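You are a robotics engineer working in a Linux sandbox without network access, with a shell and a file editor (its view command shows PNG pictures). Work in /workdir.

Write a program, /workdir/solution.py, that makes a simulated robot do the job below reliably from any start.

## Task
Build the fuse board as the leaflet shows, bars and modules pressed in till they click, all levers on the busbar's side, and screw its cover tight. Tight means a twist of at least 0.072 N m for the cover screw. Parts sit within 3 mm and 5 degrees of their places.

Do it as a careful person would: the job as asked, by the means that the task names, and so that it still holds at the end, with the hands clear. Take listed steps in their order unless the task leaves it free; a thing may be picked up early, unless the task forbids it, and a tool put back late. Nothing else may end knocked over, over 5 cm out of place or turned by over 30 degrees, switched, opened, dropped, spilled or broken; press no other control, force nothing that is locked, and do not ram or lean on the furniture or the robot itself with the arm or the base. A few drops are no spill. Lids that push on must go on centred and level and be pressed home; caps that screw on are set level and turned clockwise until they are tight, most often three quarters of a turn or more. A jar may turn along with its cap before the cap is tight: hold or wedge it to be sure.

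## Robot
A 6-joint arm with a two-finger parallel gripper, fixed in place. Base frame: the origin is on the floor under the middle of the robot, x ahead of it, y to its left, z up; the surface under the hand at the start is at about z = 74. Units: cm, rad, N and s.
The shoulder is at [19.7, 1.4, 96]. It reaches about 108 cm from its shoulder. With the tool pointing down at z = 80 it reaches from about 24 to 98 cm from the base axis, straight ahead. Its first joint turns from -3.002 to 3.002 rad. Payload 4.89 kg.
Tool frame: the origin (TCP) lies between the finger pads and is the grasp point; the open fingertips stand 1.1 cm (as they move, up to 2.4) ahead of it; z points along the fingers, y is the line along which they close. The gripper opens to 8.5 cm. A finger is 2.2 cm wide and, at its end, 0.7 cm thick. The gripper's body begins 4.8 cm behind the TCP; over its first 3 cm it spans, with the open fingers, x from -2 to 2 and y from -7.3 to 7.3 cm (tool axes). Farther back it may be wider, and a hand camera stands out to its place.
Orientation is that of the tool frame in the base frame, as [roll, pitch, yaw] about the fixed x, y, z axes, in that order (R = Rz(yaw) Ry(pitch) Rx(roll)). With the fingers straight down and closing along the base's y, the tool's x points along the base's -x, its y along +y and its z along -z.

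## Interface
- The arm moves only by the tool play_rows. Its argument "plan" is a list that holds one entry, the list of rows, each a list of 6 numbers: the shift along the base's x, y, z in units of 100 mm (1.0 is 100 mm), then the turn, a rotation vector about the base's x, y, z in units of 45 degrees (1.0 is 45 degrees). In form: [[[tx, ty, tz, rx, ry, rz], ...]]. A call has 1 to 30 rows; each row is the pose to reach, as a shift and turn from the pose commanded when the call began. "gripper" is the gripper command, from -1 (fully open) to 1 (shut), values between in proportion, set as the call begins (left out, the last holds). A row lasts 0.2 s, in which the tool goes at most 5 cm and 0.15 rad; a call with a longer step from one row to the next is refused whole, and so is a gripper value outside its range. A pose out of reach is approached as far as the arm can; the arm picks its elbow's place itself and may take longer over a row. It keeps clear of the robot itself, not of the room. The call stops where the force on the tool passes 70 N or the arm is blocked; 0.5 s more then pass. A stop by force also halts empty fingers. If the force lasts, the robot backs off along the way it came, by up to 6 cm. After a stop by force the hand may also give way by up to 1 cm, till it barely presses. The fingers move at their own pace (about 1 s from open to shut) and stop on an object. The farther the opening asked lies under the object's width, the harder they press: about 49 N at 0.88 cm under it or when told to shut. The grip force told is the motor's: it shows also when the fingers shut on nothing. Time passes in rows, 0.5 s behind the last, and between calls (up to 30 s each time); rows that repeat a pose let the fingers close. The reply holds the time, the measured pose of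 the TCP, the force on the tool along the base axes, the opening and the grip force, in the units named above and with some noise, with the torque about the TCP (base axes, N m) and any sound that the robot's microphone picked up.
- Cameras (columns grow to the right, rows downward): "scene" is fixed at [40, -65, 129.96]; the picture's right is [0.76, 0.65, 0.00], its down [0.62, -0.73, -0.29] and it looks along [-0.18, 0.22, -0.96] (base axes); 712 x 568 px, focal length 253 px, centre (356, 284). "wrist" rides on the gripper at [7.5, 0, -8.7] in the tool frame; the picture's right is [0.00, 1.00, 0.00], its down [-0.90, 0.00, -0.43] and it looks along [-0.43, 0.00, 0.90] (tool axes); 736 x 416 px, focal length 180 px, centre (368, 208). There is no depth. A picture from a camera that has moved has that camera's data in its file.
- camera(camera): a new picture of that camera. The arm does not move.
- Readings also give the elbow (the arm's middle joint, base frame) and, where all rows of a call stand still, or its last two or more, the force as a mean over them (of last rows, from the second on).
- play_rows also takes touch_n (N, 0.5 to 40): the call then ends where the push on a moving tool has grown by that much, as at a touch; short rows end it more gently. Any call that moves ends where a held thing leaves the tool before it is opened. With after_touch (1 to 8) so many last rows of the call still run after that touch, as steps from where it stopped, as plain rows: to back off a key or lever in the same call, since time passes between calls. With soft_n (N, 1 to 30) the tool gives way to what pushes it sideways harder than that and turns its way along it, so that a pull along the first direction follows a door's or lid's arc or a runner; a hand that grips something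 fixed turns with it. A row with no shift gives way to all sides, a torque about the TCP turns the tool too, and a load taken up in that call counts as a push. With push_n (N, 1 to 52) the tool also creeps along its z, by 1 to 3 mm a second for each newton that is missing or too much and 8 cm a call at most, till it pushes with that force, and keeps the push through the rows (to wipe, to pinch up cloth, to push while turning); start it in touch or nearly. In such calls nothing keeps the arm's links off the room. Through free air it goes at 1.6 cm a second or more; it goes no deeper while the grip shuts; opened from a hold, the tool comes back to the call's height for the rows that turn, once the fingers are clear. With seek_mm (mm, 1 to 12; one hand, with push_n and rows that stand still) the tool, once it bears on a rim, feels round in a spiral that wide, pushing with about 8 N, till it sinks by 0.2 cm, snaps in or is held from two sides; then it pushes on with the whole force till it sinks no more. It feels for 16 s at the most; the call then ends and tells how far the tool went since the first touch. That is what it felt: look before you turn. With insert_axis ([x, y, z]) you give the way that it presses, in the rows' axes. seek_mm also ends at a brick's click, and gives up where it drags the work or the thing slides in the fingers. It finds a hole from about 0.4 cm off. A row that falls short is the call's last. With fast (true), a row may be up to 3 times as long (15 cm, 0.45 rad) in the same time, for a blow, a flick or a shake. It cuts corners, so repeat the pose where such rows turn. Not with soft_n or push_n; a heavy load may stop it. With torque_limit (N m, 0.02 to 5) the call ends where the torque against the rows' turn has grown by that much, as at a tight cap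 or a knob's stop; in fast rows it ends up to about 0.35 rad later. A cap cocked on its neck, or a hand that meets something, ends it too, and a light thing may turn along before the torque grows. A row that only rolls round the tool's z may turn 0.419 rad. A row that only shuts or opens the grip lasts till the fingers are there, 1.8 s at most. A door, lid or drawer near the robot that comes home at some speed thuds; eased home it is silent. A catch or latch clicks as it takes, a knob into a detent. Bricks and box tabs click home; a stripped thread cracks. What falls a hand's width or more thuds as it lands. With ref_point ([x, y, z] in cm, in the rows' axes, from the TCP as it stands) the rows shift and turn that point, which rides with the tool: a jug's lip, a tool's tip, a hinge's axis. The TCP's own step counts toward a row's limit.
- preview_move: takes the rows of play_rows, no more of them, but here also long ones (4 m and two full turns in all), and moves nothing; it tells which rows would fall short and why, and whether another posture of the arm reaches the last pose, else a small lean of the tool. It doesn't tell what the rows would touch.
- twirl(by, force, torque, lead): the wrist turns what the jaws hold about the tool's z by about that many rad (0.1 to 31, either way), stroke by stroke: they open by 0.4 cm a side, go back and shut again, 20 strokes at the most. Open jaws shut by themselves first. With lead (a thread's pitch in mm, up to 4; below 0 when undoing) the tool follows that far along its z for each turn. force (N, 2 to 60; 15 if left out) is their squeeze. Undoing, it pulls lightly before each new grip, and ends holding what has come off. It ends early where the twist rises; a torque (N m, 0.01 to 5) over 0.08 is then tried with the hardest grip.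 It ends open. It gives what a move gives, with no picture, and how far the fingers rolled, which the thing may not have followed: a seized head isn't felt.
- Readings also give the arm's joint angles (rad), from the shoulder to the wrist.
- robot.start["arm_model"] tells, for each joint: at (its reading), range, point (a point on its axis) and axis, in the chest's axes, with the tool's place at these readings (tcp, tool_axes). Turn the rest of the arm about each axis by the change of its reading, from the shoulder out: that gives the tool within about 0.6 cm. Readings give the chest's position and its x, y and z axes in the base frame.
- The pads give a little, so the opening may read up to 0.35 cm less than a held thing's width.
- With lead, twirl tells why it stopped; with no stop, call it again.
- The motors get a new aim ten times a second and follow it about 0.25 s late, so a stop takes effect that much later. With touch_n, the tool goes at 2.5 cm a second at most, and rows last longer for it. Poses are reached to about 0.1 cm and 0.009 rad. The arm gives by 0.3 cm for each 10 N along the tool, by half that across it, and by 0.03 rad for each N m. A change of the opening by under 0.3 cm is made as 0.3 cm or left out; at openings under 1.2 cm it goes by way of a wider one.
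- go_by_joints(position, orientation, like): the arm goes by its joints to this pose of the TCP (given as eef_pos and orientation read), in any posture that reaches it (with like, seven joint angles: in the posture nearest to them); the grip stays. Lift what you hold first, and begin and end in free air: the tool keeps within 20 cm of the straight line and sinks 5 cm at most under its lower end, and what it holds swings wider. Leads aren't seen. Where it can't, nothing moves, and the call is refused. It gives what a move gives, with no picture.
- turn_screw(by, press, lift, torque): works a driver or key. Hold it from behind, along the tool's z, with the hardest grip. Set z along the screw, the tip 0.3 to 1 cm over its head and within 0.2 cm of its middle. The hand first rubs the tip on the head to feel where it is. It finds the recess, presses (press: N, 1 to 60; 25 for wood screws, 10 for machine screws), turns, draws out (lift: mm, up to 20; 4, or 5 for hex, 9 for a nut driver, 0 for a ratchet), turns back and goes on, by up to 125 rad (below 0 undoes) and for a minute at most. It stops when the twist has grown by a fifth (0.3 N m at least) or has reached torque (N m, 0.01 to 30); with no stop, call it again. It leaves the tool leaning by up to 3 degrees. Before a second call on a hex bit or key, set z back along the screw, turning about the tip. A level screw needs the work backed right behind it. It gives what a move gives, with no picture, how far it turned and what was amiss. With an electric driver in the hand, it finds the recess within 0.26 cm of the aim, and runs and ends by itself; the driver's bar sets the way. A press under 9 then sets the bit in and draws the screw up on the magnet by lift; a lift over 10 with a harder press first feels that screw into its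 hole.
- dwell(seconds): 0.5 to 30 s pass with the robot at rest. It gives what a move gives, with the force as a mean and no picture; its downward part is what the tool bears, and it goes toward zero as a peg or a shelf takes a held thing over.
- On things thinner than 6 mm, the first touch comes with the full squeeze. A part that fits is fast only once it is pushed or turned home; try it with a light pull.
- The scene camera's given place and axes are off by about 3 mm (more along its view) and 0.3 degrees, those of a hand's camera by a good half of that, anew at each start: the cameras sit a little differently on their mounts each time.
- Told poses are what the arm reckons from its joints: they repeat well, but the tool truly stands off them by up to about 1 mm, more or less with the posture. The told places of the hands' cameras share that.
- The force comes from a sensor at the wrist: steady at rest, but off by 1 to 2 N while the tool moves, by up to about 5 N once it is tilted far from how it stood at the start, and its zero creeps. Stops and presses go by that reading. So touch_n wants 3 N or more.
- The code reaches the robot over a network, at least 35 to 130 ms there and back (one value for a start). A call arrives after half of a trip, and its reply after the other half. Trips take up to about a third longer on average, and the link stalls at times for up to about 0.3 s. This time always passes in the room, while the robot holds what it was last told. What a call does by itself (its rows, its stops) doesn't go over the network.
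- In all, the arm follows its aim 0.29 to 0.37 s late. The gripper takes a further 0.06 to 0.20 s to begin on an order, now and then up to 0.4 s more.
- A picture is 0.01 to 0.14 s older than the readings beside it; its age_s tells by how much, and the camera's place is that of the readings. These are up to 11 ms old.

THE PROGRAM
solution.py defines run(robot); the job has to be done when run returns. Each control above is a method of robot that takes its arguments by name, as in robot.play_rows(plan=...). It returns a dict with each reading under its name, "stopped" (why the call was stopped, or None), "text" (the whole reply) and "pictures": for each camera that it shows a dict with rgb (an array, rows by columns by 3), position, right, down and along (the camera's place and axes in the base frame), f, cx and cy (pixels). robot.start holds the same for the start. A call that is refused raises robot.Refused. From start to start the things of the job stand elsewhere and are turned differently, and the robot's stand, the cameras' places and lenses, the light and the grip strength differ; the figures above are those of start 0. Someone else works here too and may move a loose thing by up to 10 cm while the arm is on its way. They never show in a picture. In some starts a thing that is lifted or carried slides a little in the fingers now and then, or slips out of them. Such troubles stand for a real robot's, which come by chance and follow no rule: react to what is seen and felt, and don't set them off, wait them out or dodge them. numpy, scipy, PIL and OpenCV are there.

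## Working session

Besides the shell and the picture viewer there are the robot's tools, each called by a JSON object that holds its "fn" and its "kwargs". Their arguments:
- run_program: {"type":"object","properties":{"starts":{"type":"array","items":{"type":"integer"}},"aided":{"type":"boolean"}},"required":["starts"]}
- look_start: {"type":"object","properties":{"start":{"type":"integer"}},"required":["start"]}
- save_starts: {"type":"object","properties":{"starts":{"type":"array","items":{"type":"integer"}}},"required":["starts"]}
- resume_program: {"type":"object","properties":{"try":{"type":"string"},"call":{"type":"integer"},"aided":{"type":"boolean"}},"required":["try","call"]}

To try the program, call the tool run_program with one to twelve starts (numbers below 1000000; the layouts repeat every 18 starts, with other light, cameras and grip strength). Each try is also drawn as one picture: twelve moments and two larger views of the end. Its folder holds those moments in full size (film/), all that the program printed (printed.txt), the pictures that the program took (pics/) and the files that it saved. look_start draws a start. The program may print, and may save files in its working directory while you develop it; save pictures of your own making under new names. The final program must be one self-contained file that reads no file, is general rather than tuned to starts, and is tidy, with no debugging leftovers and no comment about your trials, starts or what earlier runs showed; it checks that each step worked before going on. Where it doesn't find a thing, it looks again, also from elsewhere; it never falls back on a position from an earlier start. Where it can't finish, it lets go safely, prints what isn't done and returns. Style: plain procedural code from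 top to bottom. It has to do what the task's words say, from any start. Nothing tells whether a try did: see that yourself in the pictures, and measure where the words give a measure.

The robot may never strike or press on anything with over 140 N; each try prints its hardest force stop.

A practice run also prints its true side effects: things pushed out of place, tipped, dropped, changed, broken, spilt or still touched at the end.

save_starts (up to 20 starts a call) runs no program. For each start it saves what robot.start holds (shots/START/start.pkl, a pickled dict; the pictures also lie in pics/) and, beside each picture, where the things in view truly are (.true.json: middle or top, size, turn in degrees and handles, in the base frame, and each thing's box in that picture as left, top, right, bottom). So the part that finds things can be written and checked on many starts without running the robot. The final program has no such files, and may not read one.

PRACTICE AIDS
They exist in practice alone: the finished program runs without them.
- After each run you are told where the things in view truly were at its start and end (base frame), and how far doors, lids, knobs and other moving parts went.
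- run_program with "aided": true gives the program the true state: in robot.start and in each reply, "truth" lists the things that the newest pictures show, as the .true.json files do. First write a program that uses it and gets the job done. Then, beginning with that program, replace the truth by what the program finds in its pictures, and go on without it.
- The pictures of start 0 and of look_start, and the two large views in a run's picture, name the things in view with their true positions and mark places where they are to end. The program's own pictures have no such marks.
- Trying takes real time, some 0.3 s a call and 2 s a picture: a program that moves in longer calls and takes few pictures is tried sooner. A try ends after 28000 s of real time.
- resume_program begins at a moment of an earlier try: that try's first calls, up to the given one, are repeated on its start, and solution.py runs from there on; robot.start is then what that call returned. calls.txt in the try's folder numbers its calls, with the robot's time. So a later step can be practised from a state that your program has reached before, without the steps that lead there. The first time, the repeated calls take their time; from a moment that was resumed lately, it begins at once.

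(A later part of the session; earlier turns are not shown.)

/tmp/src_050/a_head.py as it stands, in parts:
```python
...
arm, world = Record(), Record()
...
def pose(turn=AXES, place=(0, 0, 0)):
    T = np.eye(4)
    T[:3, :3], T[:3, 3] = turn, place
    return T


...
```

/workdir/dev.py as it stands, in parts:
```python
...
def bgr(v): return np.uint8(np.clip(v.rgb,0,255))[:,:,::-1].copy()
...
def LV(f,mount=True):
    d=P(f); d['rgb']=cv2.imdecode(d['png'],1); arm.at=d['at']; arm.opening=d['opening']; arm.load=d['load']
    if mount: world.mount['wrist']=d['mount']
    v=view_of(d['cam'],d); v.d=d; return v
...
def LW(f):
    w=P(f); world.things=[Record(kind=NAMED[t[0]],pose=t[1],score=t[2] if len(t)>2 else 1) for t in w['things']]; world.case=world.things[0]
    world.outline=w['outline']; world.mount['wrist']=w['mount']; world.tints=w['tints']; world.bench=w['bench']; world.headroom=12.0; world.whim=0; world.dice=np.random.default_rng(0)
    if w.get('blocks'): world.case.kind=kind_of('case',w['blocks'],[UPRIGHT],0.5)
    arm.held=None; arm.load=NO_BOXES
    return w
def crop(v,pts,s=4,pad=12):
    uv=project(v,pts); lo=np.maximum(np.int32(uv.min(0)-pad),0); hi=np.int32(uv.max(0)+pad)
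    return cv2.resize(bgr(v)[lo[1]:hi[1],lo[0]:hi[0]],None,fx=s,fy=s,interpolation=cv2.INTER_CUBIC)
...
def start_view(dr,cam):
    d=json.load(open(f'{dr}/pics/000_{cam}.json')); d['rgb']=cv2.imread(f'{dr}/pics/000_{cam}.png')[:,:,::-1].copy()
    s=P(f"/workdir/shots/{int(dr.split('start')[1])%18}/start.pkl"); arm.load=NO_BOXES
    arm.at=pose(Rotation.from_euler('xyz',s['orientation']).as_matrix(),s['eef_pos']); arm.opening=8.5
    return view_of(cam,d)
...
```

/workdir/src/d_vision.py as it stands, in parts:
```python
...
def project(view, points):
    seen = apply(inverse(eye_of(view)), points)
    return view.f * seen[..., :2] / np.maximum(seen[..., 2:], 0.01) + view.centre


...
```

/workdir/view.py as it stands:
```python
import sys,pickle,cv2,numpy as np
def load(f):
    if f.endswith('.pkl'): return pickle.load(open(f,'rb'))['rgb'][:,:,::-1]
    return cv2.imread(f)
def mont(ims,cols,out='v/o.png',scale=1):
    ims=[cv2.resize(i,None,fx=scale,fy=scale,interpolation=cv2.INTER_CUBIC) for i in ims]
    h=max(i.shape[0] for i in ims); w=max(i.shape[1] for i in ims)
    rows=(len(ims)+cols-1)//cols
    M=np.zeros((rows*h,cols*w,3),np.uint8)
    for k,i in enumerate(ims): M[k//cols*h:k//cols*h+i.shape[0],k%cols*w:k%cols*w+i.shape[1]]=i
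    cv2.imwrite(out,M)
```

```bash
cd /workdir && cat lg; ls runs | tail -15; awk '$1>=1000' runs/052_start157/log.txt | grep -v "tap \|neighbours" | cut -c1-170 | head -120
```

```text
#!/bin/bash
# lg RUN FROM TO [width]
sed 's/  */ /g' runs/$1*/log.txt | awk -v a=${2:-0} -v b=${3:-99999} '$1>=a && $1<=b' | grep -v "^ *[0-9]* find \| neighbours \|put done" | awk '/ tap /{n++; if(n>6) next} !/ tap /{n=0} {print}' | cut -c1-${4:-160}
051_start137
051_start139
051_start142
051_start144
051_start148
052_start150
052_start151
052_start152
052_start153
052_start154
052_start155
052_start156
052_start157
052_start158
052_start159
1002          touch 0.5 over aim; z 2.52 F [ 0.4 -0.2 -0.1]
1007      put done
1007    rescue screw done astray True
1011      find screw [(0.34, [57.2, -52.8]), (0.16, [46.9, -68.5]), (0.05, [43.5, -67.8])]
1013      confirm screw False view 199 [ 56.92 -52.96  74.2 ] yaw -58.0 up [-0.12 -0.   -0.99] 
1015      confirm screw False view 200 [ 56.92 -52.96  74.2 ] yaw -58.0 up [-0.12 -0.   -0.99] 
1017      confirm screw False view 201 [ 56.92 -52.96  74.2 ] yaw -58.0 up [-0.12 -0.   -0.99] 
1025      any 11 screw bench 4 score 0.39 [ 16.7 -41.5   0.7] tilt 163 
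1027      confirm screw False view 206 [ 56.92 -52.96  74.2 ] yaw -58.0 up [-0.12 -0.   -0.99] 
1027    find_again screw True astray True [ 16.7 -41.5   0.7] tilt 163
1034          touch 0.46 over aim; z 2.62 F [ 0.7 -0.6 -0.2]
1036      pinch screw cost 4.7 open 2.2 lean 15 h -0.25 w 0.9
1041      put TROUBLE the screw slipped
1041    rescue TROUBLE the screw slipped
1041  set_screw TROUBLE the screw slipped
1044    put TROUBLE the screw slipped
1047    put TROUBLE the screw slipped
1050    put TROUBLE the screw slipped
1051      touch 18.66 over aim; z 3.5 F [-0.7 -1.3 -0.4]
1060      find screw [(0.29, [57.2, -52.6]), (0.08, [46.7, -68.5])]
1062      confirm screw False view 213 [ 56.82 -53.02  74.92] yaw -1.8 up [-0.29 -0.   -0.96] 
1064      confirm screw False view 214 [ 56.82 -53.02  74.92] yaw -1.8 up [-0.29 -0.   -0.96] 
1072      any 12 screw bench 4 score 0.36 [ 20.3 -27.3   0.4] tilt 95 
1075      confirm screw False view 219 [ 56.82 -53.02  74.92] yaw -1.8 up [-0.29 -0.   -0.96] 
1075      any 13 screw bench 4 score 0.34 [ 19.8 -27.2   0.4] tilt 93 
1077      confirm screw False view 220 [ 56.82 -53.02  74.92] yaw -1.8 up [-0.29 -0.   -0.96] 
1077      any 14 screw bench 4 score 0.33 [ 16.7 -41.9   0.7] tilt 164 
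1079      confirm screw False view 221 [ 56.82 -53.02  74.92] yaw -1.8 up [-0.29 -0.   -0.96] 
1079    find_again screw True astray True [ 16.7 -41.9   0.7] tilt 164
1079  recover done
1081    find case [(0.55, [73.1, -10.9])]
1081    album 1 True [0.6, 0.6] view 222 moved [0.   0.01] 0.1 err [-0.01  0.13  0.  ] tyaw -42.0 tilt 0
1087    head_height 0.12
1091      find screw [(0.29, [57.2, -52.8]), (0.12, [47.3, -68.3]), (0.08, [44.6, -68.8]), (0.07, [43.0, -66.9])]
1093      confirm screw False view 225 [ 57.27 -52.97  74.13] yaw -86.2 up [-0.28 -0.   -0.96] 
1095      confirm screw False view 226 [ 57.27 -52.97  74.13] yaw -86.2 up [-0.28 -0.   -0.96] 
1097      confirm screw False view 227 [ 57.27 -52.97  74.13] yaw -86.2 up [-0.28 -0.   -0.96] 
1099      confirm screw False view 228 [ 57.27 -52.97  74.13] yaw -86.2 up [-0.28 -0.   -0.96] 
1107      any 15 screw bench 4 score 0.39 [ 16.7 -41.8   0.7] tilt 166 
1109      confirm screw False view 233 [ 57.27 -52.97  74.13] yaw -86.2 up [-0.28 -0.   -0.96] 
1109    find_again screw True astray True [ 16.7 -41.8   0.7] tilt 166
1116          touch 0.47 over aim; z 2.63 F [ 0.4 -0.5  0.5]
1118      pinch screw cost 4.6 open 2.2 lean 15 h -0.01 w 0.38
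1123        grip [] view 234 changed [0. 0. 0.] 0.0 
1126          touch 0.51 over aim; z 2.97 F [-0.3 -0.9 -0.7]
1131      put done
1131    rescue screw done astray True
1135      find screw [(0.34, [56.7, -52.8]), (0.12, [47.0, -68.5])]
1137      confirm screw False view 237 [ 56.81 -53.01  74.25] yaw 7.0 up [-0.24 -0.   -0.97] 
1139      confirm screw False view 238 [ 56.81 -53.01  74.25] yaw 7.0 up [-0.24 -0.   -0.97] 
1147      any 16 screw bench 4 score 0.45 [ 21.  -27.2   0.2] tilt 75 
1149      confirm screw False view 243 [ 56.81 -53.01  74.25] yaw 7.0 up [-0.24 -0.   -0.97] 
1149      any 17 screw bench 4 score 0.40 [ 16.5 -42.    0.7] tilt 171 
1151      confirm screw False view 244 [ 56.81 -53.01  74.25] yaw 7.0 up [-0.24 -0.   -0.97] 
1151    find_again screw True astray True [ 16.5 -42.    0.7] tilt 171
1159          touch 0.31 over aim; z 2.42 F [ 0.2 -0.6  0.1]
1161      pinch screw cost 4.9 open 2.2 lean 0 h -0.38 w 0.9
1166        grip [] view 245 changed [0. 0. 0.] 0.0 
1169          touch 0.49 over aim; z 2.53 F [ 0.6 -0.7  0.3]
1174      put done
1174    rescue screw done astray True
1178      find screw [(0.33, [56.8, -53.0]), (0.08, [47.3, -67.6])]
1180      confirm screw False view 248 [ 56.97 -52.88  74.22] yaw -55.7 up [-0.16 -0.   -0.99] 
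1182      confirm screw False view 249 [ 56.97 -52.88  74.22] yaw -55.7 up [-0.16 -0.   -0.99] 
1190      any 18 screw bench 4 score 0.36 [ 20.8 -27.2   0.3] tilt 93 
1192      confirm screw False view 254 [ 56.97 -52.88  74.22] yaw -55.7 up [-0.16 -0.   -0.99] 
1192      any 19 screw bench 4 score 0.40 [ 19.4 -27.2   0.6] tilt 52 
1195      confirm screw False view 255 [ 56.97 -52.88  74.22] yaw -55.7 up [-0.16 -0.   -0.99] 
1195      any 20 screw bench 4 score 0.36 [ 16.5 -42.    0.7] tilt 173 
1197      confirm screw False view 256 [ 56.97 -52.88  74.22] yaw -55.7 up [-0.16 -0.   -0.99] 
1197    find_again screw True astray True [ 16.5 -42.    0.7] tilt 173
1204          touch 0.37 over aim; z 2.44 F [ 0.1 -0.7 -0.1]
1206      pinch screw cost 4.8 open 2.2 lean 0 h -0.36 w 0.9
1211        grip [] view 257 changed [0. 0. 0.] 0.0 
1214          touch 0.49 over aim; z 2.53 F [0.2 0.  0.3]
1219      put done
1219    rescue screw done astray True
1223      find screw [(0.3, [57.2, -53.1]), (0.14, [46.9, -68.5])]
1225      confirm screw False view 260 [ 57.06 -53.07  74.2 ] yaw 112.9 up [-0.12  0.   -0.99] 
1227      confirm screw False view 261 [ 57.06 -53.07  74.2 ] yaw 112.9 up [-0.12  0.   -0.99] 
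1235      any 21 screw bench 4 score 0.34 [ 20.9 -27.3   0.4] tilt 91 
1237      confirm screw False view 266 [ 57.06 -53.07  74.2 ] yaw 112.9 up [-0.12  0.   -0.99] 
1237      any 22 screw bench 4 score 0.36 [ 19.7 -27.2   0.5] tilt 47 
1239      confirm screw False view 267 [ 57.06 -53.07  74.2 ] yaw 112.9 up [-0.12  0.   -0.99] 
1239      any 23 screw bench 4 score 0.36 [ 21.  -27.4   0.7] tilt 103 
1241      confirm screw False view 268 [ 57.06 -53.07  74.2 ] yaw 112.9 up [-0.12  0.   -0.99] 
1241      any 24 screw bench 4 score 0.36 [ 16.4 -42.    0.7] tilt 166 
1243      confirm screw False view 269 [ 57.06 -53.07  74.2 ] yaw 112.9 up [-0.12  0.   -0.99] 
1243    find_again screw True astray True [ 16.4 -42.    0.7] tilt 166
1250          touch 0.43 over aim; z 2.63 F [-0.2 -0.3  0.1]
1252      pinch screw cost 4.9 open 2.2 lean 15 h -0.35 w 0.93
1257        grip [] view 270 changed [0. 0. 0.] 0.0 
1262          touch 0.46 over aim; z 2.66 F [-0.4 -0.5  0. ]
1267      put done
1267    rescue screw done astray True
1271      find screw [(0.33, [56.5, -52.9]), (0.07, [46.8, -68.6])]
1273      confirm screw False view 273 [ 57.11 -52.88  74.25] yaw -133.1 up [-0.24 -0.   -0.97] 
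1275      confirm screw False view 274 [ 57.11 -52.88  74.25] yaw -133.1 up [-0.24 -0.   -0.97] 
1283      any 25 screw bench 4 score 0.36 [ 20.8 -27.3   0.3] tilt 77 
1285      confirm screw False view 279 [ 57.11 -52.88  74.25] yaw -133.1 up [-0.24 -0.   -0.97] 
1285      any 26 screw bench 4 score 0.35 [ 16.3 -42.    0.7] tilt 164 
1287      confirm screw False view 280 [ 57.11 -52.88  74.25] yaw -133.1 up [-0.24 -0.   -0.97] 
1287    find_again screw True astray True [ 16.3 -42.    0.7] tilt 164
1295          touch 0.46 over aim; z 2.62 F [ 0.5 -0.4  0.8]
1297      pinch screw cost 4.7 open 2.2 lean 15 h -0.33 w 0.9
1302        grip [] view 281 changed [0. 0. 0.] 0.0 
1306          touch 0.5 over aim; z 2.66 F [-0.5 -0.6  0.1]
1311      put done
1311    rescue screw done astray True
1315      find screw [(0.28, [56.9, -53.2]), (0.09, [46.6, -68.8])]
1317      confirm screw False view 284 [ 56.92 -53.02  74.26] yaw -2.9 up [-0.28 -0.   -0.96] 
1319      confirm screw False view 285 [ 56.92 -53.02  74.26] yaw -2.9 up [-0.28 -0.   -0.96] 
1327      any 27 screw bench 4 score 0.35 [ 21.3 -27.5   0.6] tilt 71 
1329      confirm screw False view 290 [ 56.92 -53.02  74.26] yaw -2.9 up [-0.28 -0.   -0.96] 
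1329      any 28 screw bench 4 score 0.35 [ 16.5 -42.    0.7] tilt 177 
1331      confirm screw False view 291 [ 56.92 -53.02  74.26] yaw -2.9 up [-0.28 -0.   -0.96] 
1331    find_again screw True astray True [ 16.5 -42.    0.7] tilt 177
1338          touch 0.44 over aim; z 2.51 F [ 0.4 -0.2  0.8]
1340      pinch screw cost 4.8 open 2.2 lean 3 h -0.03 w 0.38
1345        grip [] view 292 changed [0. 0. 0.] 0.0 
```

```bash
cd /workdir && ./lg 052_start157 1361 9999 130 | grep -v "confirm screw False" | head -70; cat runs/052_start157/printed.txt | sort | uniq -c | sort -rn | head
```

```text
1371 any 29 screw bench 4 score 0.37 [ 21. -27.4 0.4] tilt 91 
1373 any 30 screw bench 4 score 0.34 [ 19.5 -27.3 0.9] tilt 52 
1373 any 31 screw bench 4 score 0.36 [ 19.4 -27.1 0.3] tilt 67 
1376 any 32 screw bench 4 score 0.37 [ 20.2 -27.2 0.4] tilt 45 
1387 album 4 True [0.63, 0.63] view 308 moved [-0.01 -0.01] 0.1 err [-0.02 0.12 0. ] tyaw -42.0 tilt 0
1387 any 33 screw case 4 score 0.09 [ 16.2 -42.5 0.8] tilt 177 
1510 confirm screw True view 366 [87.44 41.46 74.42] yaw -144.0 up [-0.99 0. 0.17] err [ 3.02 12.81 -0.28] tyaw -135.0 tilt 0
1510 seek_everywhere screw True
1510 find_again screw True astray False [-24.4 49. 0.3] tilt 80
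1510 plan screw last False w 0.8 back [-0.77 0. 0.64] open 2.4/2.4 to [ 64.71 -30.52 74.42] yaw -120.0 up [-0.99 0. 0.17] q [-0.9 
1513 refit screw False 0.31 view 367 moved [0. 0.] 0.0 err [ 3.02 12.81 -0.28] tyaw -135.0 tilt 0
1513 pick TROUBLE the screw is no longer where it was seen
1513 set_screw TROUBLE the screw is no longer where it was seen
1514 recover done
1516 album 1 True [0.63, 0.63] view 368 moved [-0. 0.02] 0.0 err [-0.02 0.13 0. ] tyaw -42.0 tilt 0
1523 head_height 0.09
1525 confirm screw True view 369 [81.7 22.62 74.42] yaw -28.0 up [-0.99 0. 0.17] err [-0.12 -0.01 0.02] tyaw 100.0 tilt 78
1525 plan screw last False w 0.8 back [-0.99 -0. 0.17] open 2.4/2.4 to [ 60.86 -26.58 74.42] yaw -105.0 up [-0.99 0. 0.17] q [-0.7
1528 refit screw True 0.63 view 370 moved [0. 0.] 0.0 err [-0.12 -0.01 0.02] tyaw 100.0 tilt 78
1534 touch 0.34 over aim; z 2.44 F [0.3 0. 0.7]
1537 pick screw w 0.9 grip 36.7
1538 . [ 60.82 -26.61 88.5 ] F [-0.38 -0.47 0.15] w 0.38 stopped in row 22: the held thing left the tool; the commanded pose is no
1538 put TROUBLE the screw slipped
1538 set_screw TROUBLE the screw slipped
1563 any 34 screw bench 4 score 0.40 [ -9.2 -20.1 0.4] tilt 106 
1565 any 35 screw bench 4 score 0.39 [ -9. -20.7 0.5] tilt 52 
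1567 any 36 screw bench 4 score 0.40 [ -9.6 -19.9 0.2] tilt 72 
1569 any 37 screw bench 4 score 0.33 [ 2.2 -21.2 0.6] tilt 175 
1571 find_again screw True astray True [ 2.2 -21.2 0.6] tilt 175
1571 recover done
1573 album 1 True [0.68, 0.68] view 385 moved [-0. -0.04] 0.0 
1579 head_height 0.08
1599 any 38 screw bench 4 score 0.41 [ -9.4 -19.9 0.1] tilt 80 
1601 any 39 screw bench 4 score 0.36 [ -9.2 -20.5 0.2] tilt 91 
1603 any 40 screw bench 4 score 0.37 [ -9. -20.7 0.7] tilt 66 
1605 any 41 screw bench 4 score 0.37 [ 2.2 -21.2 0.7] tilt 163 
1607 find_again screw True astray True [ 2.2 -21.2 0.7] tilt 163
1613 nudge screw cost 4.8 by [-4. 0.]
1613 rescue screw done astray True
1633 any 42 screw bench 4 score 0.45 [ -9.4 -20. 0.2] tilt 85 
1635 any 43 screw bench 4 score 0.42 [ -9.4 -20.1 0.5] tilt 110 
1637 any 44 screw bench 4 score 0.36 [ -9.2 -20.7 0.4] tilt 73 
1639 any 45 screw bench 4 score 0.38 [ -9. -20.9 0.7] tilt 51 
1650 album 4 True [0.61, 0.61] view 417 moved [-0. 0.02] 0.0 
1650 any 46 screw case 4 score 0.22 [ 2.1 -21.3 0.7] tilt 174 
1652 find_again screw True astray True [ 2.1 -21.3 0.7] tilt 174
1656 touch 1.07 over aim; z 3.99 F [ 0.5 -0.4 1.7]
1659 nudge screw cost 4.8 by [-0. 4.]
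1659 rescue screw done astray True
1665 confirm screw True view 421 [ 61.3 -27.3 74.42] yaw -136.0 up [-0.99 0. 0.17] 
1665 find_again screw True astray False [ 2.4 -19.5 0.3] tilt 80
1665 plan screw last True w 0.8 back [-0.28 -0. 0.96] open 2.4/1.4 to [ 81.73 -18.77 82.7 ] yaw 77.8 up [0. 0. 1.] q [-0.5 0.8 1.1
1669 refit screw True 0.37 view 422 moved [0. 0.] 0.0 err [0.03 0.01 0.02] tyaw -60.0 tilt 78
1675 touch 0.34 over aim; z 2.05 F [-1.5 -2.7 0.1]
1678 pick screw w 0.9 grip 37.2
1682 grip [] view 423 changed [0. 0. 0.] 0.0 err [0.02 0. 0.02] tyaw 125.0 tilt 4
1682 refit case True 0.58 view 423 moved [0.06 0.03] 0.0 err [0.03 0.16 0. ] tyaw -42.0 tilt 0
1686 tap -0.32 at [11.71 -0.06 8.37] F [ 0. -0.1 0.8]
1687 seat screw h -0.32 off [-0.02 -0.01]
1695 touch 0.75 over aim; z 11.0 F [ 0.5 -0.1 1.5]
1697 head_height 0.85
1697 set_screw DONE screw t 4246 real 4146 cpu 361 mem 520
1706 album 4 True [0.64, 0.64] view 427 moved [-0.05 -0.04] 0.0 err [-0.02 0.11 0. ] tyaw -42.0 tilt 0
1710 confirm screw True view 428 [86.26 40.23 74.42] yaw -132.0 up [-0.99 0. 0.17] err [ 1.75 11.67 -0.28] tyaw -135.0 tilt 0
1710 plan screw last False w 0.8 back [-0.77 0. 0.64] open 2.4/2.4 to [ 56.59 -53.43 74.42] yaw -135.0 up [-0.99 0. 0.17] q [-1.2 
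1713 refit screw True 0.64 view 429 moved [0. 0.] 0.0 err [ 1.75 11.67 -0.28] tyaw -135.0 tilt 0
1720 touch 0.3 over aim; z 2.62 F [-0.6 -0.3 0.1]
1723 pick TROUBLE the fingers missed the screw
1723 set_screw TROUBLE the fingers missed the screw
1724 recover done
      7 Trouble: the fingers missed the screw.
      6 Trouble: the screw slipped.
      3 Trouble: the screw is no longer where it was seen.
      1 solution.py:1173: RuntimeWarning: invalid value encountered in divide
      1 solution.py:1137: RuntimeWarning: invalid value encountered in cast
      1 solution.py:1128: RuntimeWarning: invalid value encountered in cast
      1 solution.py:1109: RuntimeWarning: invalid value encountered in cast
      1 solution.py:1108: RuntimeWarning: invalid value encountered in cast
      1 Trouble: the cover slipped.
      1 Trouble: the arm was stopped on its way: stopped in row 21: the force on the tool passed its limit at 70 N (the readings are from after the stop); the commanded pose is now the measured one.
```

```bash
cd /workdir && ./lg 052_start157 1724 9999 150 | grep -v "confirm screw False\|album\|head_height\|recover done\|any .* screw bench" | head -70; cat runs/052_start157/printed.txt | tail -12 | cut -c1-150
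```

```text
1735 confirm screw True view 431 [84.63 38.6 74.42] yaw 48.0 up [-0.99 0. 0.17] err [-0.67 9.16 -0.28] tyaw -135.0 tilt 0
1735 plan screw last False w 0.8 back [-0.99 -0. 0.17] open 2.4/2.4 to [ 56.59 -53.43 74.42] yaw -135.0 up [-0.99 0. 0.17] q [-1. 0.8 1.4 2.2 1.6 1.4]
1738 refit screw True 0.66 view 432 moved [0. 0.] 0.0 err [-0.67 9.16 -0.28] tyaw -135.0 tilt 0
1744 touch 0.32 over aim; z 2.42 F [0.4 0.1 1.3]
1747 pick TROUBLE the fingers missed the screw
1747 set_screw TROUBLE the fingers missed the screw
1759 confirm screw True view 434 [82.16 36.03 74.42] yaw 48.0 up [-0.99 0. 0.17] err [-3.13 6.59 -0.28] tyaw -135.0 tilt 0
1759 plan screw last False w 0.8 back [-0.99 -0. 0.17] open 2.4/2.4 to [ 56.71 -53.52 74.42] yaw -120.0 up [-0.99 0. 0.17] q [-1. 0.8 1.4 2.2 1.6 1.1]
1762 refit screw True 0.66 view 435 moved [0. 0.] 0.0 err [-3.13 6.59 -0.28] tyaw -135.0 tilt 0
1769 touch 0.33 over aim; z 2.43 F [1. 0.2 1.3]
1772 pick TROUBLE the fingers missed the screw
1772 set_screw TROUBLE the fingers missed the screw
1783 confirm screw True view 437 [80.06 33.87 74.42] yaw 48.0 up [-0.99 0. 0.17] err [-5.24 4.43 -0.28] tyaw -135.0 tilt 0
1783 plan screw last False w 0.8 back [-0.99 -0. 0.17] open 2.4/2.4 to [ 56.59 -53.43 74.42] yaw -135.0 up [-0.99 0. 0.17] q [-1. 0.8 1.4 2.2 1.6 1.4]
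1786 refit screw True 0.24 view 438 moved [0. 0.] 0.0 err [-5.24 4.43 -0.28] tyaw -135.0 tilt 0
1792 touch 0.34 over aim; z 2.44 F [0.5 0.3 1.6]
1796 pick TROUBLE the fingers missed the screw
1796 set_screw TROUBLE the fingers missed the screw
1843 any 51 screw case 4 score 0.01 [-8.6 11.1 1.8] tilt 85 err [-10.7 -25.86 1.17] tyaw -135.0 tilt 0
1974 . [ 65.79 -74.32 81.4 ] F [-0.9 0.9 0.8] w 8.51 stopped in row 21: the force on the tool passed its limit at 70 N (the readings are from after th
1974 confirm TROUBLE the arm was stopped on its way: stopped in row 21: the force on the tool passed its limit at 70 N (the readings are from after th
1974 seek_everywhere TROUBLE the arm was stopped on its way: stopped in row 21: the force on the tool passed its limit at 70 N (the readings are from 
1974 find_again TROUBLE the arm was stopped on its way: stopped in row 21: the force on the tool passed its limit at 70 N (the readings are from after
1974 set_screw TROUBLE the arm was stopped on its way: stopped in row 21: the force on the tool passed its limit at 70 N (the readings are from after 
1992 any 52 screw case 4 score 0.00 [-6.4 -9.1 1.7] tilt 90 err [-22.72 -42.34 1.09] tyaw -135.0 tilt 0
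2135 confirm screw True view 591 [83.35 37.34 74.42] yaw -144.0 up [-0.99 0. 0.17] err [-1.07 8.69 -0.28] tyaw -135.0 tilt 0
2135 seek_everywhere screw True
2135 find_again screw True astray False [-24.7 43.2 0.3] tilt 80
2170 any 61 screw case 4 score 0.01 [-8.8 2.7 1.9] tilt 102 
2213 confirm screw True view 629 [93.68 47.77 74.42] yaw -132.0 up [-0.99 0. 0.17] err [ 9.17 19.21 -0.28] tyaw -135.0 tilt 0
2213 seek_everywhere screw True
2213 find_again screw True astray False [-24.2 57.9 0.3] tilt 80
2213 plan screw last False w 0.8 back [-0.77 0. 0.64] open 2.4/2.4 to [ 60.5 -59.31 74.42] yaw -150.0 up [-0.99 0. 0.17] q [-1.2 1. 1.2 2.1 1.1 -1.7]
2216 refit screw False 0.23 view 630 moved [0. 0.] 0.0 err [ 9.17 19.21 -0.28] tyaw -135.0 tilt 0
2216 pick TROUBLE the screw is no longer where it was seen
2216 set_screw TROUBLE the screw is no longer where it was seen
2228 confirm screw True view 632 [95.48 49.65 74.42] yaw 48.0 up [-0.99 0. 0.17] err [10.19 20.21 -0.28] tyaw -135.0 tilt 0
2228 plan screw last False w 0.8 back [-0.81 0. -0.58] open 2.4/2.4 to [ 56.59 -53.43 74.42] yaw -135.0 up [-0.99 0. 0.17] q [-0.7 1. 1.3 2.3 2.4 -1.5
2232 refit screw True 0.61 view 633 moved [0. 0.] 0.0 err [10.19 20.21 -0.28] tyaw -135.0 tilt 0
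2239 touch 0.33 over aim; z 2.49 F [-1.3 -1.6 0.4]
2243 pick TROUBLE the fingers missed the screw
2243 set_screw TROUBLE the fingers missed the screw
2276 any 62 screw case 4 score 0.00 [ 2.2 10.9 2.2] tilt 113 err [ -2.87 -33.3 1.61] tyaw -135.0 tilt 0
2407 confirm screw True view 705 [95.64 49.79 74.42] yaw 48.0 up [-0.99 0. 0.17] err [10.35 20.35 -0.28] tyaw -135.0 tilt 0
2407 seek_everywhere screw True
2407 find_again screw True astray False [-24.1 59.5 0.3] tilt 80
2407 plan screw last False w 0.8 back [-0.81 0. -0.58] open 2.4/2.4 to [ 56.59 -53.43 74.42] yaw -135.0 up [-0.99 0. 0.17] q [-0.7 1. 1.3 2.3 2.4 -1.5
2411 refit screw True 0.27 view 706 moved [0. 0.] 0.0 err [10.35 20.35 -0.28] tyaw -135.0 tilt 0
2419 touch 0.33 over aim; z 2.49 F [-1.1 -1.5 0.2]
2423 pick TROUBLE the fingers missed the screw
2423 set_screw TROUBLE the fingers missed the screw
2443 confirm screw True view 711 [95.42 49.56 74.42] yaw 44.0 up [-0.99 0. 0.17] err [10.09 20.15 -0.28] tyaw -135.0 tilt 0
2443 find_again screw True astray False [-24.1 59.2 0.3] tilt 80
2443 plan screw last False w 0.8 back [-0.94 -0. -0.35] open 2.4/2.4 to [ 39.16 -43.58 74.42] yaw -75.0 up [-0.99 0. 0.17] q [-1.1 0.6 2.3 3.4 1.7 0.2
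2446 refit screw False 0.38 view 712 moved [0. 0.] 0.0 err [10.09 20.15 -0.28] tyaw -135.0 tilt 0
2446 pick TROUBLE the screw is no longer where it was seen
2446 set_screw TROUBLE the screw is no longer where it was seen
2465 confirm screw True view 717 [95.26 49.46 74.42] yaw 48.0 up [-0.99 0. 0.17] err [ 9.97 20.02 -0.28] tyaw -135.0 tilt 0
2465 find_again screw True astray False [-23.9 59.1 0.3] tilt 80
2465 plan screw last False w 0.8 back [-0.94 0. -0.35] open 2.4/2.4 to [ 56.5 -53.31 74.42] yaw -150.0 up [-0.99 0. 0.17] q [-0.8 0.9 1.3 2.1 2.1 -1.3
2469 refit screw True 0.4 view 718 moved [0. 0.] 0.0 err [ 9.97 20.02 -0.28] tyaw -135.0 tilt 0
2475 touch 0.35 over aim; z 2.67 F [-1.1 -1. 0.5]
2478 pick TROUBLE the fingers missed the screw
2478 set_screw TROUBLE the fingers missed the screw
solution.py:1137: RuntimeWarning: invalid value encountered in cast
  slants = UNSEEN + np.int32(np.arctan2(ways[:, 1], ways[:, 0]) / np.pi * 8 + 8.5) % 8
solution.py:1108: RuntimeWarning: invalid value encountered in cast
  return (np.clip(np.int32(seen[..., 1] * scale + np.float32(view.centre[1] + 0.5)), 0, rows - 1),
solution.py:1109: RuntimeWarning: invalid value encountered in cast
  np.clip(np.int32(seen[..., 0] * scale + np.float32(view.centre[0] + 0.5)), 0, columns - 1))
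Trouble: the screw is no longer where it was seen.
Trouble: the fingers missed the screw.
Trouble: the fingers missed the screw.
Trouble: the screw is no longer where it was seen.
Trouble: the fingers missed the screw.
Not done: fitting the screw, tightening the screws, putting the screwdriver back.
```

```bash
cd /workdir && cat dev.py | head -70; cat t114.py; cat ed.py
```

```text
import glob,pickle,sys,time
import numpy as np
src=''.join(open(f).read() for f in sorted(glob.glob('/workdir/src/*.py')))
exec(compile(src,'solution','exec'),globals())
from view import mont
world.misses=[]; world.screw_shift=0.08; arm.barred=[]; world.smears=np.zeros((200,120),np.float32); arm.aim=np.eye(4); arm.base=np.array([6,0,96.]); world.bench=74.0; arm.load=NO_BOXES; arm.held=None
RUNS={int(d.split('start')[1])%18:d for d in sorted(glob.glob('/workdir/runs/02[12]_start*')) if len(glob.glob(d+'/snap_c*'))}
KIND={'fuse board case':CASE,'fuse board cover':COVER,'busbar':BUSBAR,'cable entry':ENTRY,'blanking module':BLANK,'earth bar':EARTH_BAR,'neutral bar':NEUTRAL_BAR,'main switch':MAIN_SWITCH,'earth leakage switch':LEAKAGE_SWITCH,'orange lever breaker':ORANGE_BREAKER,'blue lever breaker':BLUE_BREAKER,'green lever breaker':GREEN_BREAKER}
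def P(f): return pickle.load(open(f,'rb'))
def V(f,cam='wrist'):
    d=P(f) if isinstance(f,str) else f
    arm.at=pose(Rotation.from_euler('xyz',d['orientation']).as_matrix(),d['eef_pos']); arm.opening=d.get('opening',d.get('gripper_width',8.5))
    return view_of(cam,d['pictures'][cam] if 'pictures' in d else d)
def reset():
    world.mount={'wrist':np.eye(4),'scene':np.eye(4)}; world.tints={'wrist':[],'scene':[]}; world.bench=74.0; world.gone=[]
reset()
PAL=np.array([(60,110,150),(0,140,255),(0,0,255),(0,255,255),(0,255,0),(255,80,0),(255,255,255),(120,0,120),(0,0,0),(0,150,150),(0,0,0),(0,0,0)],np.float32)
def show(v):
    S=np.stack(v.shades,-1).astype(np.float32)/255
    return np.uint8(np.clip(S@PAL,0,255)*(0.4+0.6*(v.weight>0))[...,None])
def bgr(v): return np.uint8(np.clip(v.rgb,0,255))[:,:,::-1].copy()
def overlay(v,kind,T,others=NO_BOXES,s=4,pad=10):
    pts=apply(T,kind.points); uv=project(v,pts); seen=in_sight(v,pts,np.vstack([moved(T,kind.boxes),others]))
    im=cv2.resize(bgr(v),None,fx=s,fy=s,interpolation=cv2.INTER_CUBIC)
    for u in uv[seen]: cv2.circle(im,(int(((u[0]+.5)*s-.5)*16),int(((u[1]+.5)*s-.5)*16)),14,(255,0,255),-1,cv2.LINE_AA,4)
    lo=np.maximum((uv.min(0)-pad)*s,0).astype(int); hi=((uv.max(0)+pad)*s).astype(int)
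    return im[lo[1]:hi[1],lo[0]:hi[0]]
def LV(f,mount=True):
    d=P(f); d['rgb']=cv2.imdecode(d['png'],1); arm.at=d['at']; arm.opening=d['opening']; arm.load=d['load']
    if mount: world.mount['wrist']=d['mount']
    v=view_of(d['cam'],d); v.d=d; return v
def LS(dr):
    s=P(dr+'/start.pkl'); arm.base=np.array(s['chest position'])+6*np.array(s['chest axes'][0]); arm.load=NO_BOXES
    return s,[V(s,c) for c in s['pictures']]
NAMED={k.name:k for k,_ in STOCK}
def LW(f):
    w=P(f); world.things=[Record(kind=NAMED[t[0]],pose=t[1],score=t[2] if len(t)>2 else 1) for t in w['things']]; world.case=world.things[0]
    world.outline=w['outline']; world.mount['wrist']=w['mount']; world.tints=w['tints']; world.bench=w['bench']; world.headroom=12.0; world.whim=0; world.dice=np.random.default_rng(0)
    if w.get('blocks'): world.case.kind=kind_of('case',w['blocks'],[UPRIGHT],0.5)
    arm.held=None; arm.load=NO_BOXES
    return w
def crop(v,pts,s=4,pad=12):
    uv=project(v,pts); lo=np.maximum(np.int32(uv.min(0)-pad),0); hi=np.int32(uv.max(0)+pad)
    return cv2.resize(bgr(v)[lo[1]:hi[1],lo[0]:hi[0]],None,fx=s,fy=s,interpolation=cv2.INTER_CUBIC)
def cropsh(v,c,pts,s=4,pad=12):
    uv=project(v,pts); lo=np.maximum(np.int32(uv.min(0)-pad),0); hi=np.int32(uv.max(0)+pad)
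    return cv2.resize(np.dstack([v.shades[c]]*3)[lo[1]:hi[1],lo[0]:hi[0]],None,fx=s,fy=s,interpolation=cv2.INTER_NEAREST)
def truth(v,name,near=None):
    m=[q for q in v.d['truth'] if name in q['name']]
    return m[0] if near is None else min(m,key=lambda q:np.linalg.norm(q['centre']-near))
FULL=kind_of('case',CASE.blocks+[(c,b+s.site[:3,3]) for s in STEPS if s.kind is not SCREW for c,b in s.kind.blocks],[UPRIGHT],.5)
def layouts():
    for dr in sorted(glob.glob('/workdir/runs/02[45]_*')):
        reset(); w=LW(dr+'/world.pkl'); s=P(dr+'/start.pkl'); arm.base=np.array(s['chest position'])+6*np.array(s['chest axes'][0])
        yield dr
def sub(f,a,b):
    s=open(f).read(); assert s.count(a)==1,(f,a,s.count(a)); open(f,'w').write(s.replace(a,b))
import re as _re, json
def start_view(dr,cam):
    d=json.load(open(f'{dr}/pics/000_{cam}.json')); d['rgb']=cv2.imread(f'{dr}/pics/000_{cam}.png')[:,:,::-1].copy()
    s=P(f"/workdir/shots/{int(dr.split('start')[1])%18}/start.pkl"); arm.load=NO_BOXES
    arm.at=pose(Rotation.from_euler('xyz',s['orientation']).as_matrix(),s['eef_pos']); arm.opening=8.5
    return view_of(cam,d)
def true_parts(dr):
    n=int(dr.split('start')[1])%18; txt=open('/workdir/starts.txt').read().split('=== start ')[n+1]
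    return [(m[0],np.array(eval(m[1])),float(m[2]),float(m[3])) for m in _re.findall(r'\n   ([a-z ]+) (\[.*?\]) \[.*?\] (\S+) (\S+)',txt)]
def surveys(pat=('runs/02[45]_*','runs/033_*','runs/04[1-9]_*','runs/0[5-9][0-9]_*')):
    """loads each run's survey views into world.views; yields dir and the saved world"""
    for dr in sorted(sum((glob.glob('/workdir/'+p) for p in pat),[])):
        st=sorted(glob.glob(dr+'/state_00*'))
from dev import *
import dev
ref={}
for dr in sorted(glob.glob('runs/04[5-9]_*')+glob.glob('runs/05*')):
    st=sorted(glob.glob(dr+'/state_00*'))
    if st: ref[int(dr.split('start')[1])%18]=st[0]
def load(dr,nviews):
    n=int(dr.split('start')[1])%18; reset(); LW(ref[n]); arm.base=P(ref[n])['base']; reset()
    vs=[start_view(dr,'scene'),start_view(dr,'wrist')]
    for f in sorted(glob.glob(dr+'/view_*'))[:26]:
        d=P(f)
        if d['position'][2]-74>32.5 and len(vs)<nviews: vs.append(LV(f,False))
    for v in vs: v.shades=shades_of(v)
    world.views=vs
if __name__=='__main__':
  for dr in ['runs/052_start159','runs/052_start154']+sorted(glob.glob('runs/050_*'))[:int(sys.argv[1])]:
    load(dr,7); L=[t for t in world.things if t.kind is LEAFLET][0]; oth=moved(world.case.pose,CASE.bulk)
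    t0=time.time(); B=pose(place=world.case.pose[:3,3])@spin(2,heading(world.outline[1]-world.outline[0])); res=[]
    for x in range(21,38,4):
        for y in range(-14,15,4):
            for a in (-100,-86):
                S=B@shift(x,y)@spin(2,a)@LEAFLET.rests[0]
                T,s=fit(LEAFLET,align(LEAFLET,S,world.views,oth,2.5),world.views,oth); res.append((s,distance(T,L.pose),degrees_between(T,L.pose)))
    res.sort(reverse=True); bad=[r for r in res if r[1]>3]
    print(dr[5:],np.round(res[0],2),'false',np.round(bad[0],2),'hits',sum(r[1]<3 for r in res),round(time.time()-t0),flush=True)
def sub(f,a,b):
    f=f if '/' in f else __import__('glob').glob(f'/workdir/src/{f}_*')[0]
    s=open(f).read(); assert s.count(a)==1,(f,a,s.count(a)); open(f,'w').write(s.replace(a,b))
def put_def(f,name,text):
    """replace a whole top-level function"""
    import re
    f=f if '/' in f else __import__('glob').glob(f'/workdir/src/{f}_*')[0]
    s=open(f).read(); m=re.search(r'^def '+name+r'\(.*?(?=\n\n\n|\n*\Z)',s,re.S|re.M); assert m,name
    open(f,'w').write(s[:m.start()]+text.strip('\n')+s[m.end():] if text else s[:m.start()-3]+s[m.end():])
```

```bash
cd /workdir && cat > t115.py <<'E'
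from dev import *
dr='runs/052_start157'
LW(sorted(glob.glob(dr+'/state_*'))[-1])
print([(t.kind.name,t.pose[:3,3].round(1)) for t in world.things]); print(world.outline)
ims=[]
for n,p in ((431,(84.63,38.6,74.3)),(705,(95.64,49.79,74.3)),(199,(56.92,-52.96,74.3)),(369,(81.7,22.6,74.3))):
    v=LV(f'{dr}/view_{n:03d}.pkl'); ims.append(cv2.resize(crop(v,np.array(p)+[[-6,-6,0],[6,6,0],[-6,6,0],[6,-6,0]],2,2),(300,300)))
cv2.imwrite('v/a.png',np.hstack(ims))
E
python t115.py
```

```text
[('case', array([ 73.1, -10.8,  74. ])), ('leaflet', array([ 82.1, -27.3,  74.2])), ('screwdriver', array([85. , 19.5, 74.5])), ('screw stand', array([84.8, 29. , 74. ])), ('screw', array([87.4, 41.5, 74.4]))]
[[ 11.27426    -36.027878  ]
 [ 61.20179    -85.09153   ]
 [145.3109       0.49852684]
 [ 95.38337     49.562176  ]]
```

View /workdir/v/a.png

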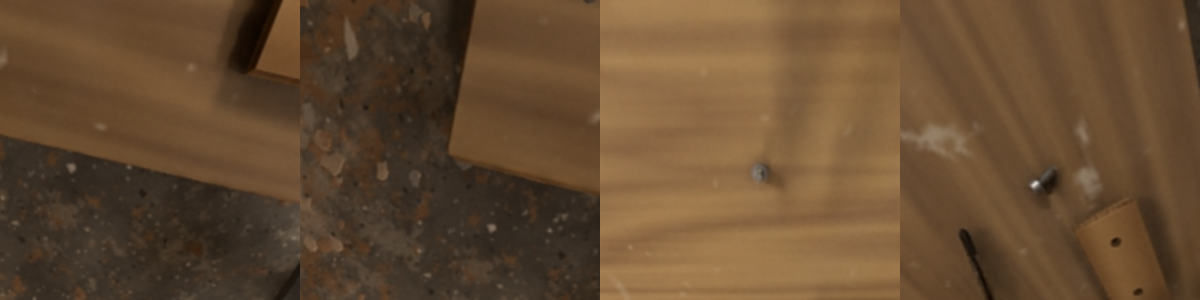

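```bash
cd /workdir && ls runs/052_start157 | grep -v "^view_\|^any_\|^astate\|^state" ; ./lg 052_start157 1940 1976 150 | tail -8; sed 's/  */ /g' runs/052_start157/log.txt | awk '$1>=1900 && $1<=1975' | grep "find " | cut -c1-300; cat > t116.py <<'E'
from dev import *
dr='runs/052_start157'
LW(sorted(glob.glob(dr+'/state_*'))[-1])
v=start_view(dr,'scene'); im=bgr(v)
for p in [(65.8,-74.3,81.4),(65.8,-74.3,74)]+[(x,y,74) for x,y in world.outline]:
    u=project(v,np.array([p]))[0]; cv2.circle(im,(int(u[0]),int(u[1])),3,(0,0,255),-1)
cv2.imwrite('v/a.png',im)
E
python t116.py
```

```text
calls.txt
film
film.png
log.txt
pics
printed.txt
solution.py
1969 confirm screw False view 516 [80.06 33.87 74.42] yaw 48.0 up [-0.99 0. 0.17] 
1972 confirm screw False view 517 [80.06 33.87 74.42] yaw 48.0 up [-0.99 0. 0.17] err [-5.24 4.43 -0.28] tyaw -135.0 tilt 0
1974 . [ 65.79 -74.32 81.4 ] F [-0.9 0.9 0.8] w 8.51 stopped in row 21: the force on the tool passed its limit at 70 N (the readings are from after th
1974 confirm TROUBLE the arm was stopped on its way: stopped in row 21: the force on the tool passed its limit at 70 N (the readings are from after th
1974 seek_everywhere TROUBLE the arm was stopped on its way: stopped in row 21: the force on the tool passed its limit at 70 N (the readings are from 
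1974 find_again TROUBLE the arm was stopped on its way: stopped in row 21: the force on the tool passed its limit at 70 N (the readings are from after
1974 set_screw TROUBLE the arm was stopped on its way: stopped in row 21: the force on the tool passed its limit at 70 N (the readings are from after 
1975 recover done
1952 find screw [(0.27, [57.1, -53.3]), (0.19, [20.7, -37.1]), (0.16, [59.6, -76.0]), (0.15, [22.5, -39.1]), (0.14, [88.5, 42.4]), (0.11, [61.7, -78.6]), (0.11, [93.0, 47.1]), (0.1, [63.0, -81.8])]
```

View /workdir/v/a.png

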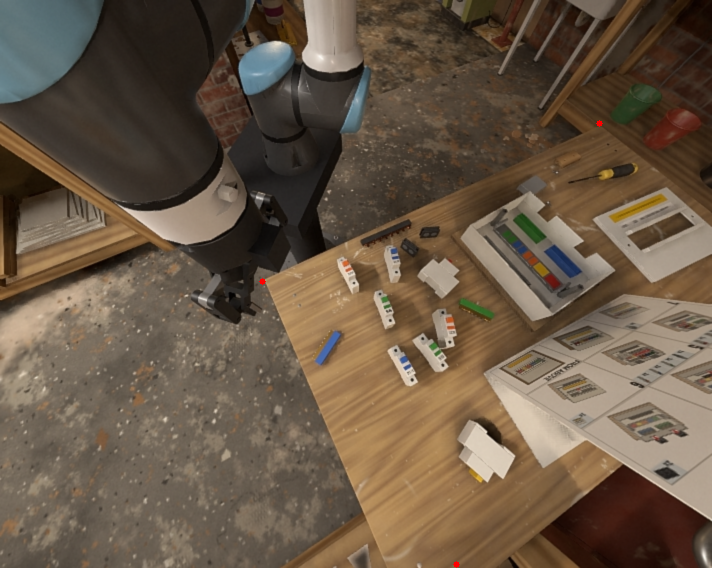

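```bash
cd /workdir && for s in 150 156; do echo == $s; sed 's/  */ /g' runs/052_start$s/log.txt | grep -B3 "out of reach" | grep -v "neighbours\| find " | cut -c1-190 | head -24; done
```

```text
== 150
== 156
1224 touch 2.45 over aim; z 25.63 F [-0.5 1.1 -0.7]
1225 drive done
1227 . [ 79.35 -13.01 96.39] F [ 0. 2. -0.9] w 3.21 None []
1227 tighten TROUBLE the arm was stopped on its way: out of reach
```

```bash
cd /workdir && for s in 158; do echo == $s; n=$(grep "set_screw DONE" runs/052_start$s/log.txt | sed -n 2p | awk '{print $1}'); ./lg 052_start$s $n 9999 140 | grep -v "album\|touch" | head -70; done
```

```text
== 158
1287 head_height 0.79
1287 set_screw DONE screw t 2922 real 3125 cpu 180 mem 534
1300 confirm screwdriver True view 228 [69.45 -8.33 74.54] yaw 44.4 up [-1. 0. 0.05] 
1300 plan screwdriver last False w 3.26 back [-1. 0. 0.] open 4.2/4.9 to [ 53.16 -41.05 74.54] yaw -120.0 up [-1. 0. 0.05] q [-1.1 0.7 1.7 2
1303 refit screwdriver True 0.47 view 229 moved [ 0.02 -0.02] 0.1 
1310 pick screwdriver w 3.33 grip 60.9
1313 grip [0.47, 0.47] view 230 changed [0. 0. 0.] 0.0 
1323 confirm screwdriver True view 231 [ 52.95 -41.07 74.54] yaw -120.2 up [-1. 0. 0.05] 
1323 plan screwdriver last True w 3.26 back [-0.52 0. 0.86] open 4.9/4.9 to [ 70.04 -29.29 84.7 ] yaw -45.7 up [0. 0. 1.] q [-0.6 0.3 1.7 2.
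1326 refit screwdriver True 0.43 view 232 moved [ 0.31 -0.19] 1.5 
1333 pick screwdriver w 3.36 grip 62.7
1350 find_tip tip [ 8.49 0.06 15.95] lean 30.3 len 16.81 w 3.36 view 233
1369 find_tip tip [ 5.000e-02 -1.000e-02 1.806e+01] lean 0.2 len 16.61 w 3.21 view 233
1369 swivel tip [ 5.000e-02 -1.000e-02 1.806e+01] lean 0.2 len 16.61 w 3.21 view 233
1374 . [ 56.82 -25.64 100.13] F [-1.13 1.5 6.99] w 3.21 the bit has found no recess []
1374 screw turned 0.0 twist 0.01 tip [11.86 0.34 8.07] the bit has found no recess real 3462
1402 find_tip tip [-0.04 -0.11 18.47] lean -0.1 len 17.02 w 3.21 view 234
1402 swivel tip [-0.04 -0.11 18.47] lean -0.1 len 17.02 w 3.21 view 234
1407 . [ 57.54 -26.52 100.11] F [-0.9 0.9 3. ] w 3.21 the bit has left its recess []
1407 screw turned 3.718 twist 0.00 tip [10.89 0.52 7.65] the bit has left its recess real 3627
1428 find_tip tip [ 0.14 0.03 18.47] lean 0.5 len 17.02 w 3.21 view 235
1428 swivel tip [ 0.14 0.03 18.47] lean 0.5 len 17.02 w 3.21 view 235
1433 . [ 56.6 -25.95 100.67] F [-1.6 0.6 3.4] w 3.21 the bit has left its recess []
1433 screw turned 1.047 twist -0.03 tip [11.56 0.04 8.21] the bit has left its recess real 3750
1457 find_tip tip [ 0.06 0.13 18.48] lean 0.2 len 17.03 w 3.21 view 236
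1457 swivel tip [ 0.06 0.13 18.48] lean 0.2 len 17.03 w 3.21 view 236
1464 . [ 56.62 -26.02 100.64] F [-0.8 1.6 2.7] w 3.21 the bit has left its recess []
1464 screw turned 0.977 twist -0.01 tip [11.58 0.13 8.17] the bit has left its recess real 3881
1488 find_tip tip [ 0.13 0.06 18.47] lean 0.4 len 17.02 w 3.21 view 237
1488 swivel tip [ 0.13 0.06 18.47] lean 0.4 len 17.02 w 3.21 view 237
1494 . [ 56.35 -25.87 100.63] F [-1.2 2.1 2.8] w 3.21 the bit has left its recess []
1494 screw turned 2.077 twist -0.02 tip [11.69 0.03 8.18] the bit has left its recess real 4007
1500 drive TROUBLE a screw did not get tight
1500 tighten TROUBLE a screw did not get tight
1513 recover done
1523 head_height 0.74
1523 set_screw DONE screw t 3724 real 4085 cpu 192 mem 534
1531 head_height 0.79
1531 set_screw DONE screw t 3741 real 4100 cpu 193 mem 534
1533 confirm screwdriver True view 241 [ 52.96 -41.56 74.54] yaw -122.8 up [-1. 0. 0.05] 
1533 plan screwdriver last True w 3.26 back [-0.52 0. 0.86] open 4.9/4.9 to [ 60.34 -38.82 84.7 ] yaw -45.7 up [0. 0. 1.] q [-0.8 0.2 1.9 2.
1536 refit screwdriver True 0.45 view 242 moved [ 0.15 -0.09] 0.8 
1543 pick screwdriver w 3.36 grip 63.5
1560 find_tip tip [ 8.56 0.08 16.18] lean 30.1 len 17.04 w 3.36 view 243
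1580 find_tip tip [ 0.03 0.03 18.3 ] lean 0.1 len 16.85 w 3.21 view 243
1580 swivel tip [ 0.03 0.03 18.3 ] lean 0.1 len 16.85 w 3.21 view 243
1585 screw turned 12.514 twist -0.02 tip [11.6 0.03 8.6 ] None real 4384
1588 . [ 56.97 -25.58 100.99] F [-1.02 1.7 6.89] w 3.21 the bit has found no recess []
1588 screw turned 0.0 twist 0.00 tip [11.81 -0.03 8.69] the bit has found no recess real 4440
1613 find_tip tip [ 0.1 0.09 18.67] lean 0.3 len 17.22 w 3.21 view 244
1613 swivel tip [ 0.1 0.09 18.67] lean 0.3 len 17.22 w 3.21 view 244
1618 screw turned 6.65 twist -0.02 tip [1.169e+01 1.000e-02 8.560e+00] None real 4642
1622 . [ 57.09 -25.68 100.6 ] F [-0.5 1.7 3.3] w 3.21 the twist has grown []
1622 screw turned 9.442 twist -0.16 tip [ 1.165e+01 -1.000e-02 7.930e+00] the twist has grown real 4726
1630 drive done
1650 find_tip tip [ 0.5 0.17 19.3 ] lean 1.6 len 17.86 w 3.21 view 245
1650 swivel TROUBLE the screwdriver is sliding out of the fingers
1650 drive TROUBLE the screwdriver is sliding out of the fingers
1650 tighten TROUBLE the screwdriver is sliding out of the fingers
1662 recover done
1673 head_height 0.80
1673 set_screw DONE screw t 4335 real 4867 cpu 198 mem 534
1675 confirm screwdriver True view 248 [ 52.95 -41.97 74.54] yaw -124.9 up [-1. 0. 0.05] 
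1675 plan screwdriver last True w 3.26 back [-0.52 0. 0.86] open 4.9/4.9 to [ 60.33 -38.83 84.7 ] yaw -45.6 up [0. 0. 1.] q [-0.8 0.2 1.9 2.
1678 refit screwdriver True 0.54 view 249 moved [ 0.07 -0.05] 0.3 
1685 pick screwdriver w 3.36 grip 63.7
1703 find_tip tip [ 8.55 0.23 16.17] lean 30.1 len 17.03 w 3.36 view 250
1726 find_tip tip [ 0.26 0.07 18.26] lean 0.9 len 16.82 w 3.21 view 250
1726 swivel tip [ 0.26 0.07 18.26] lean 0.9 len 16.82 w 3.21 view 250
1731 screw turned 15.481 twist -0.01 tip [-11.7 -0.02 8.53] None real 5128
```

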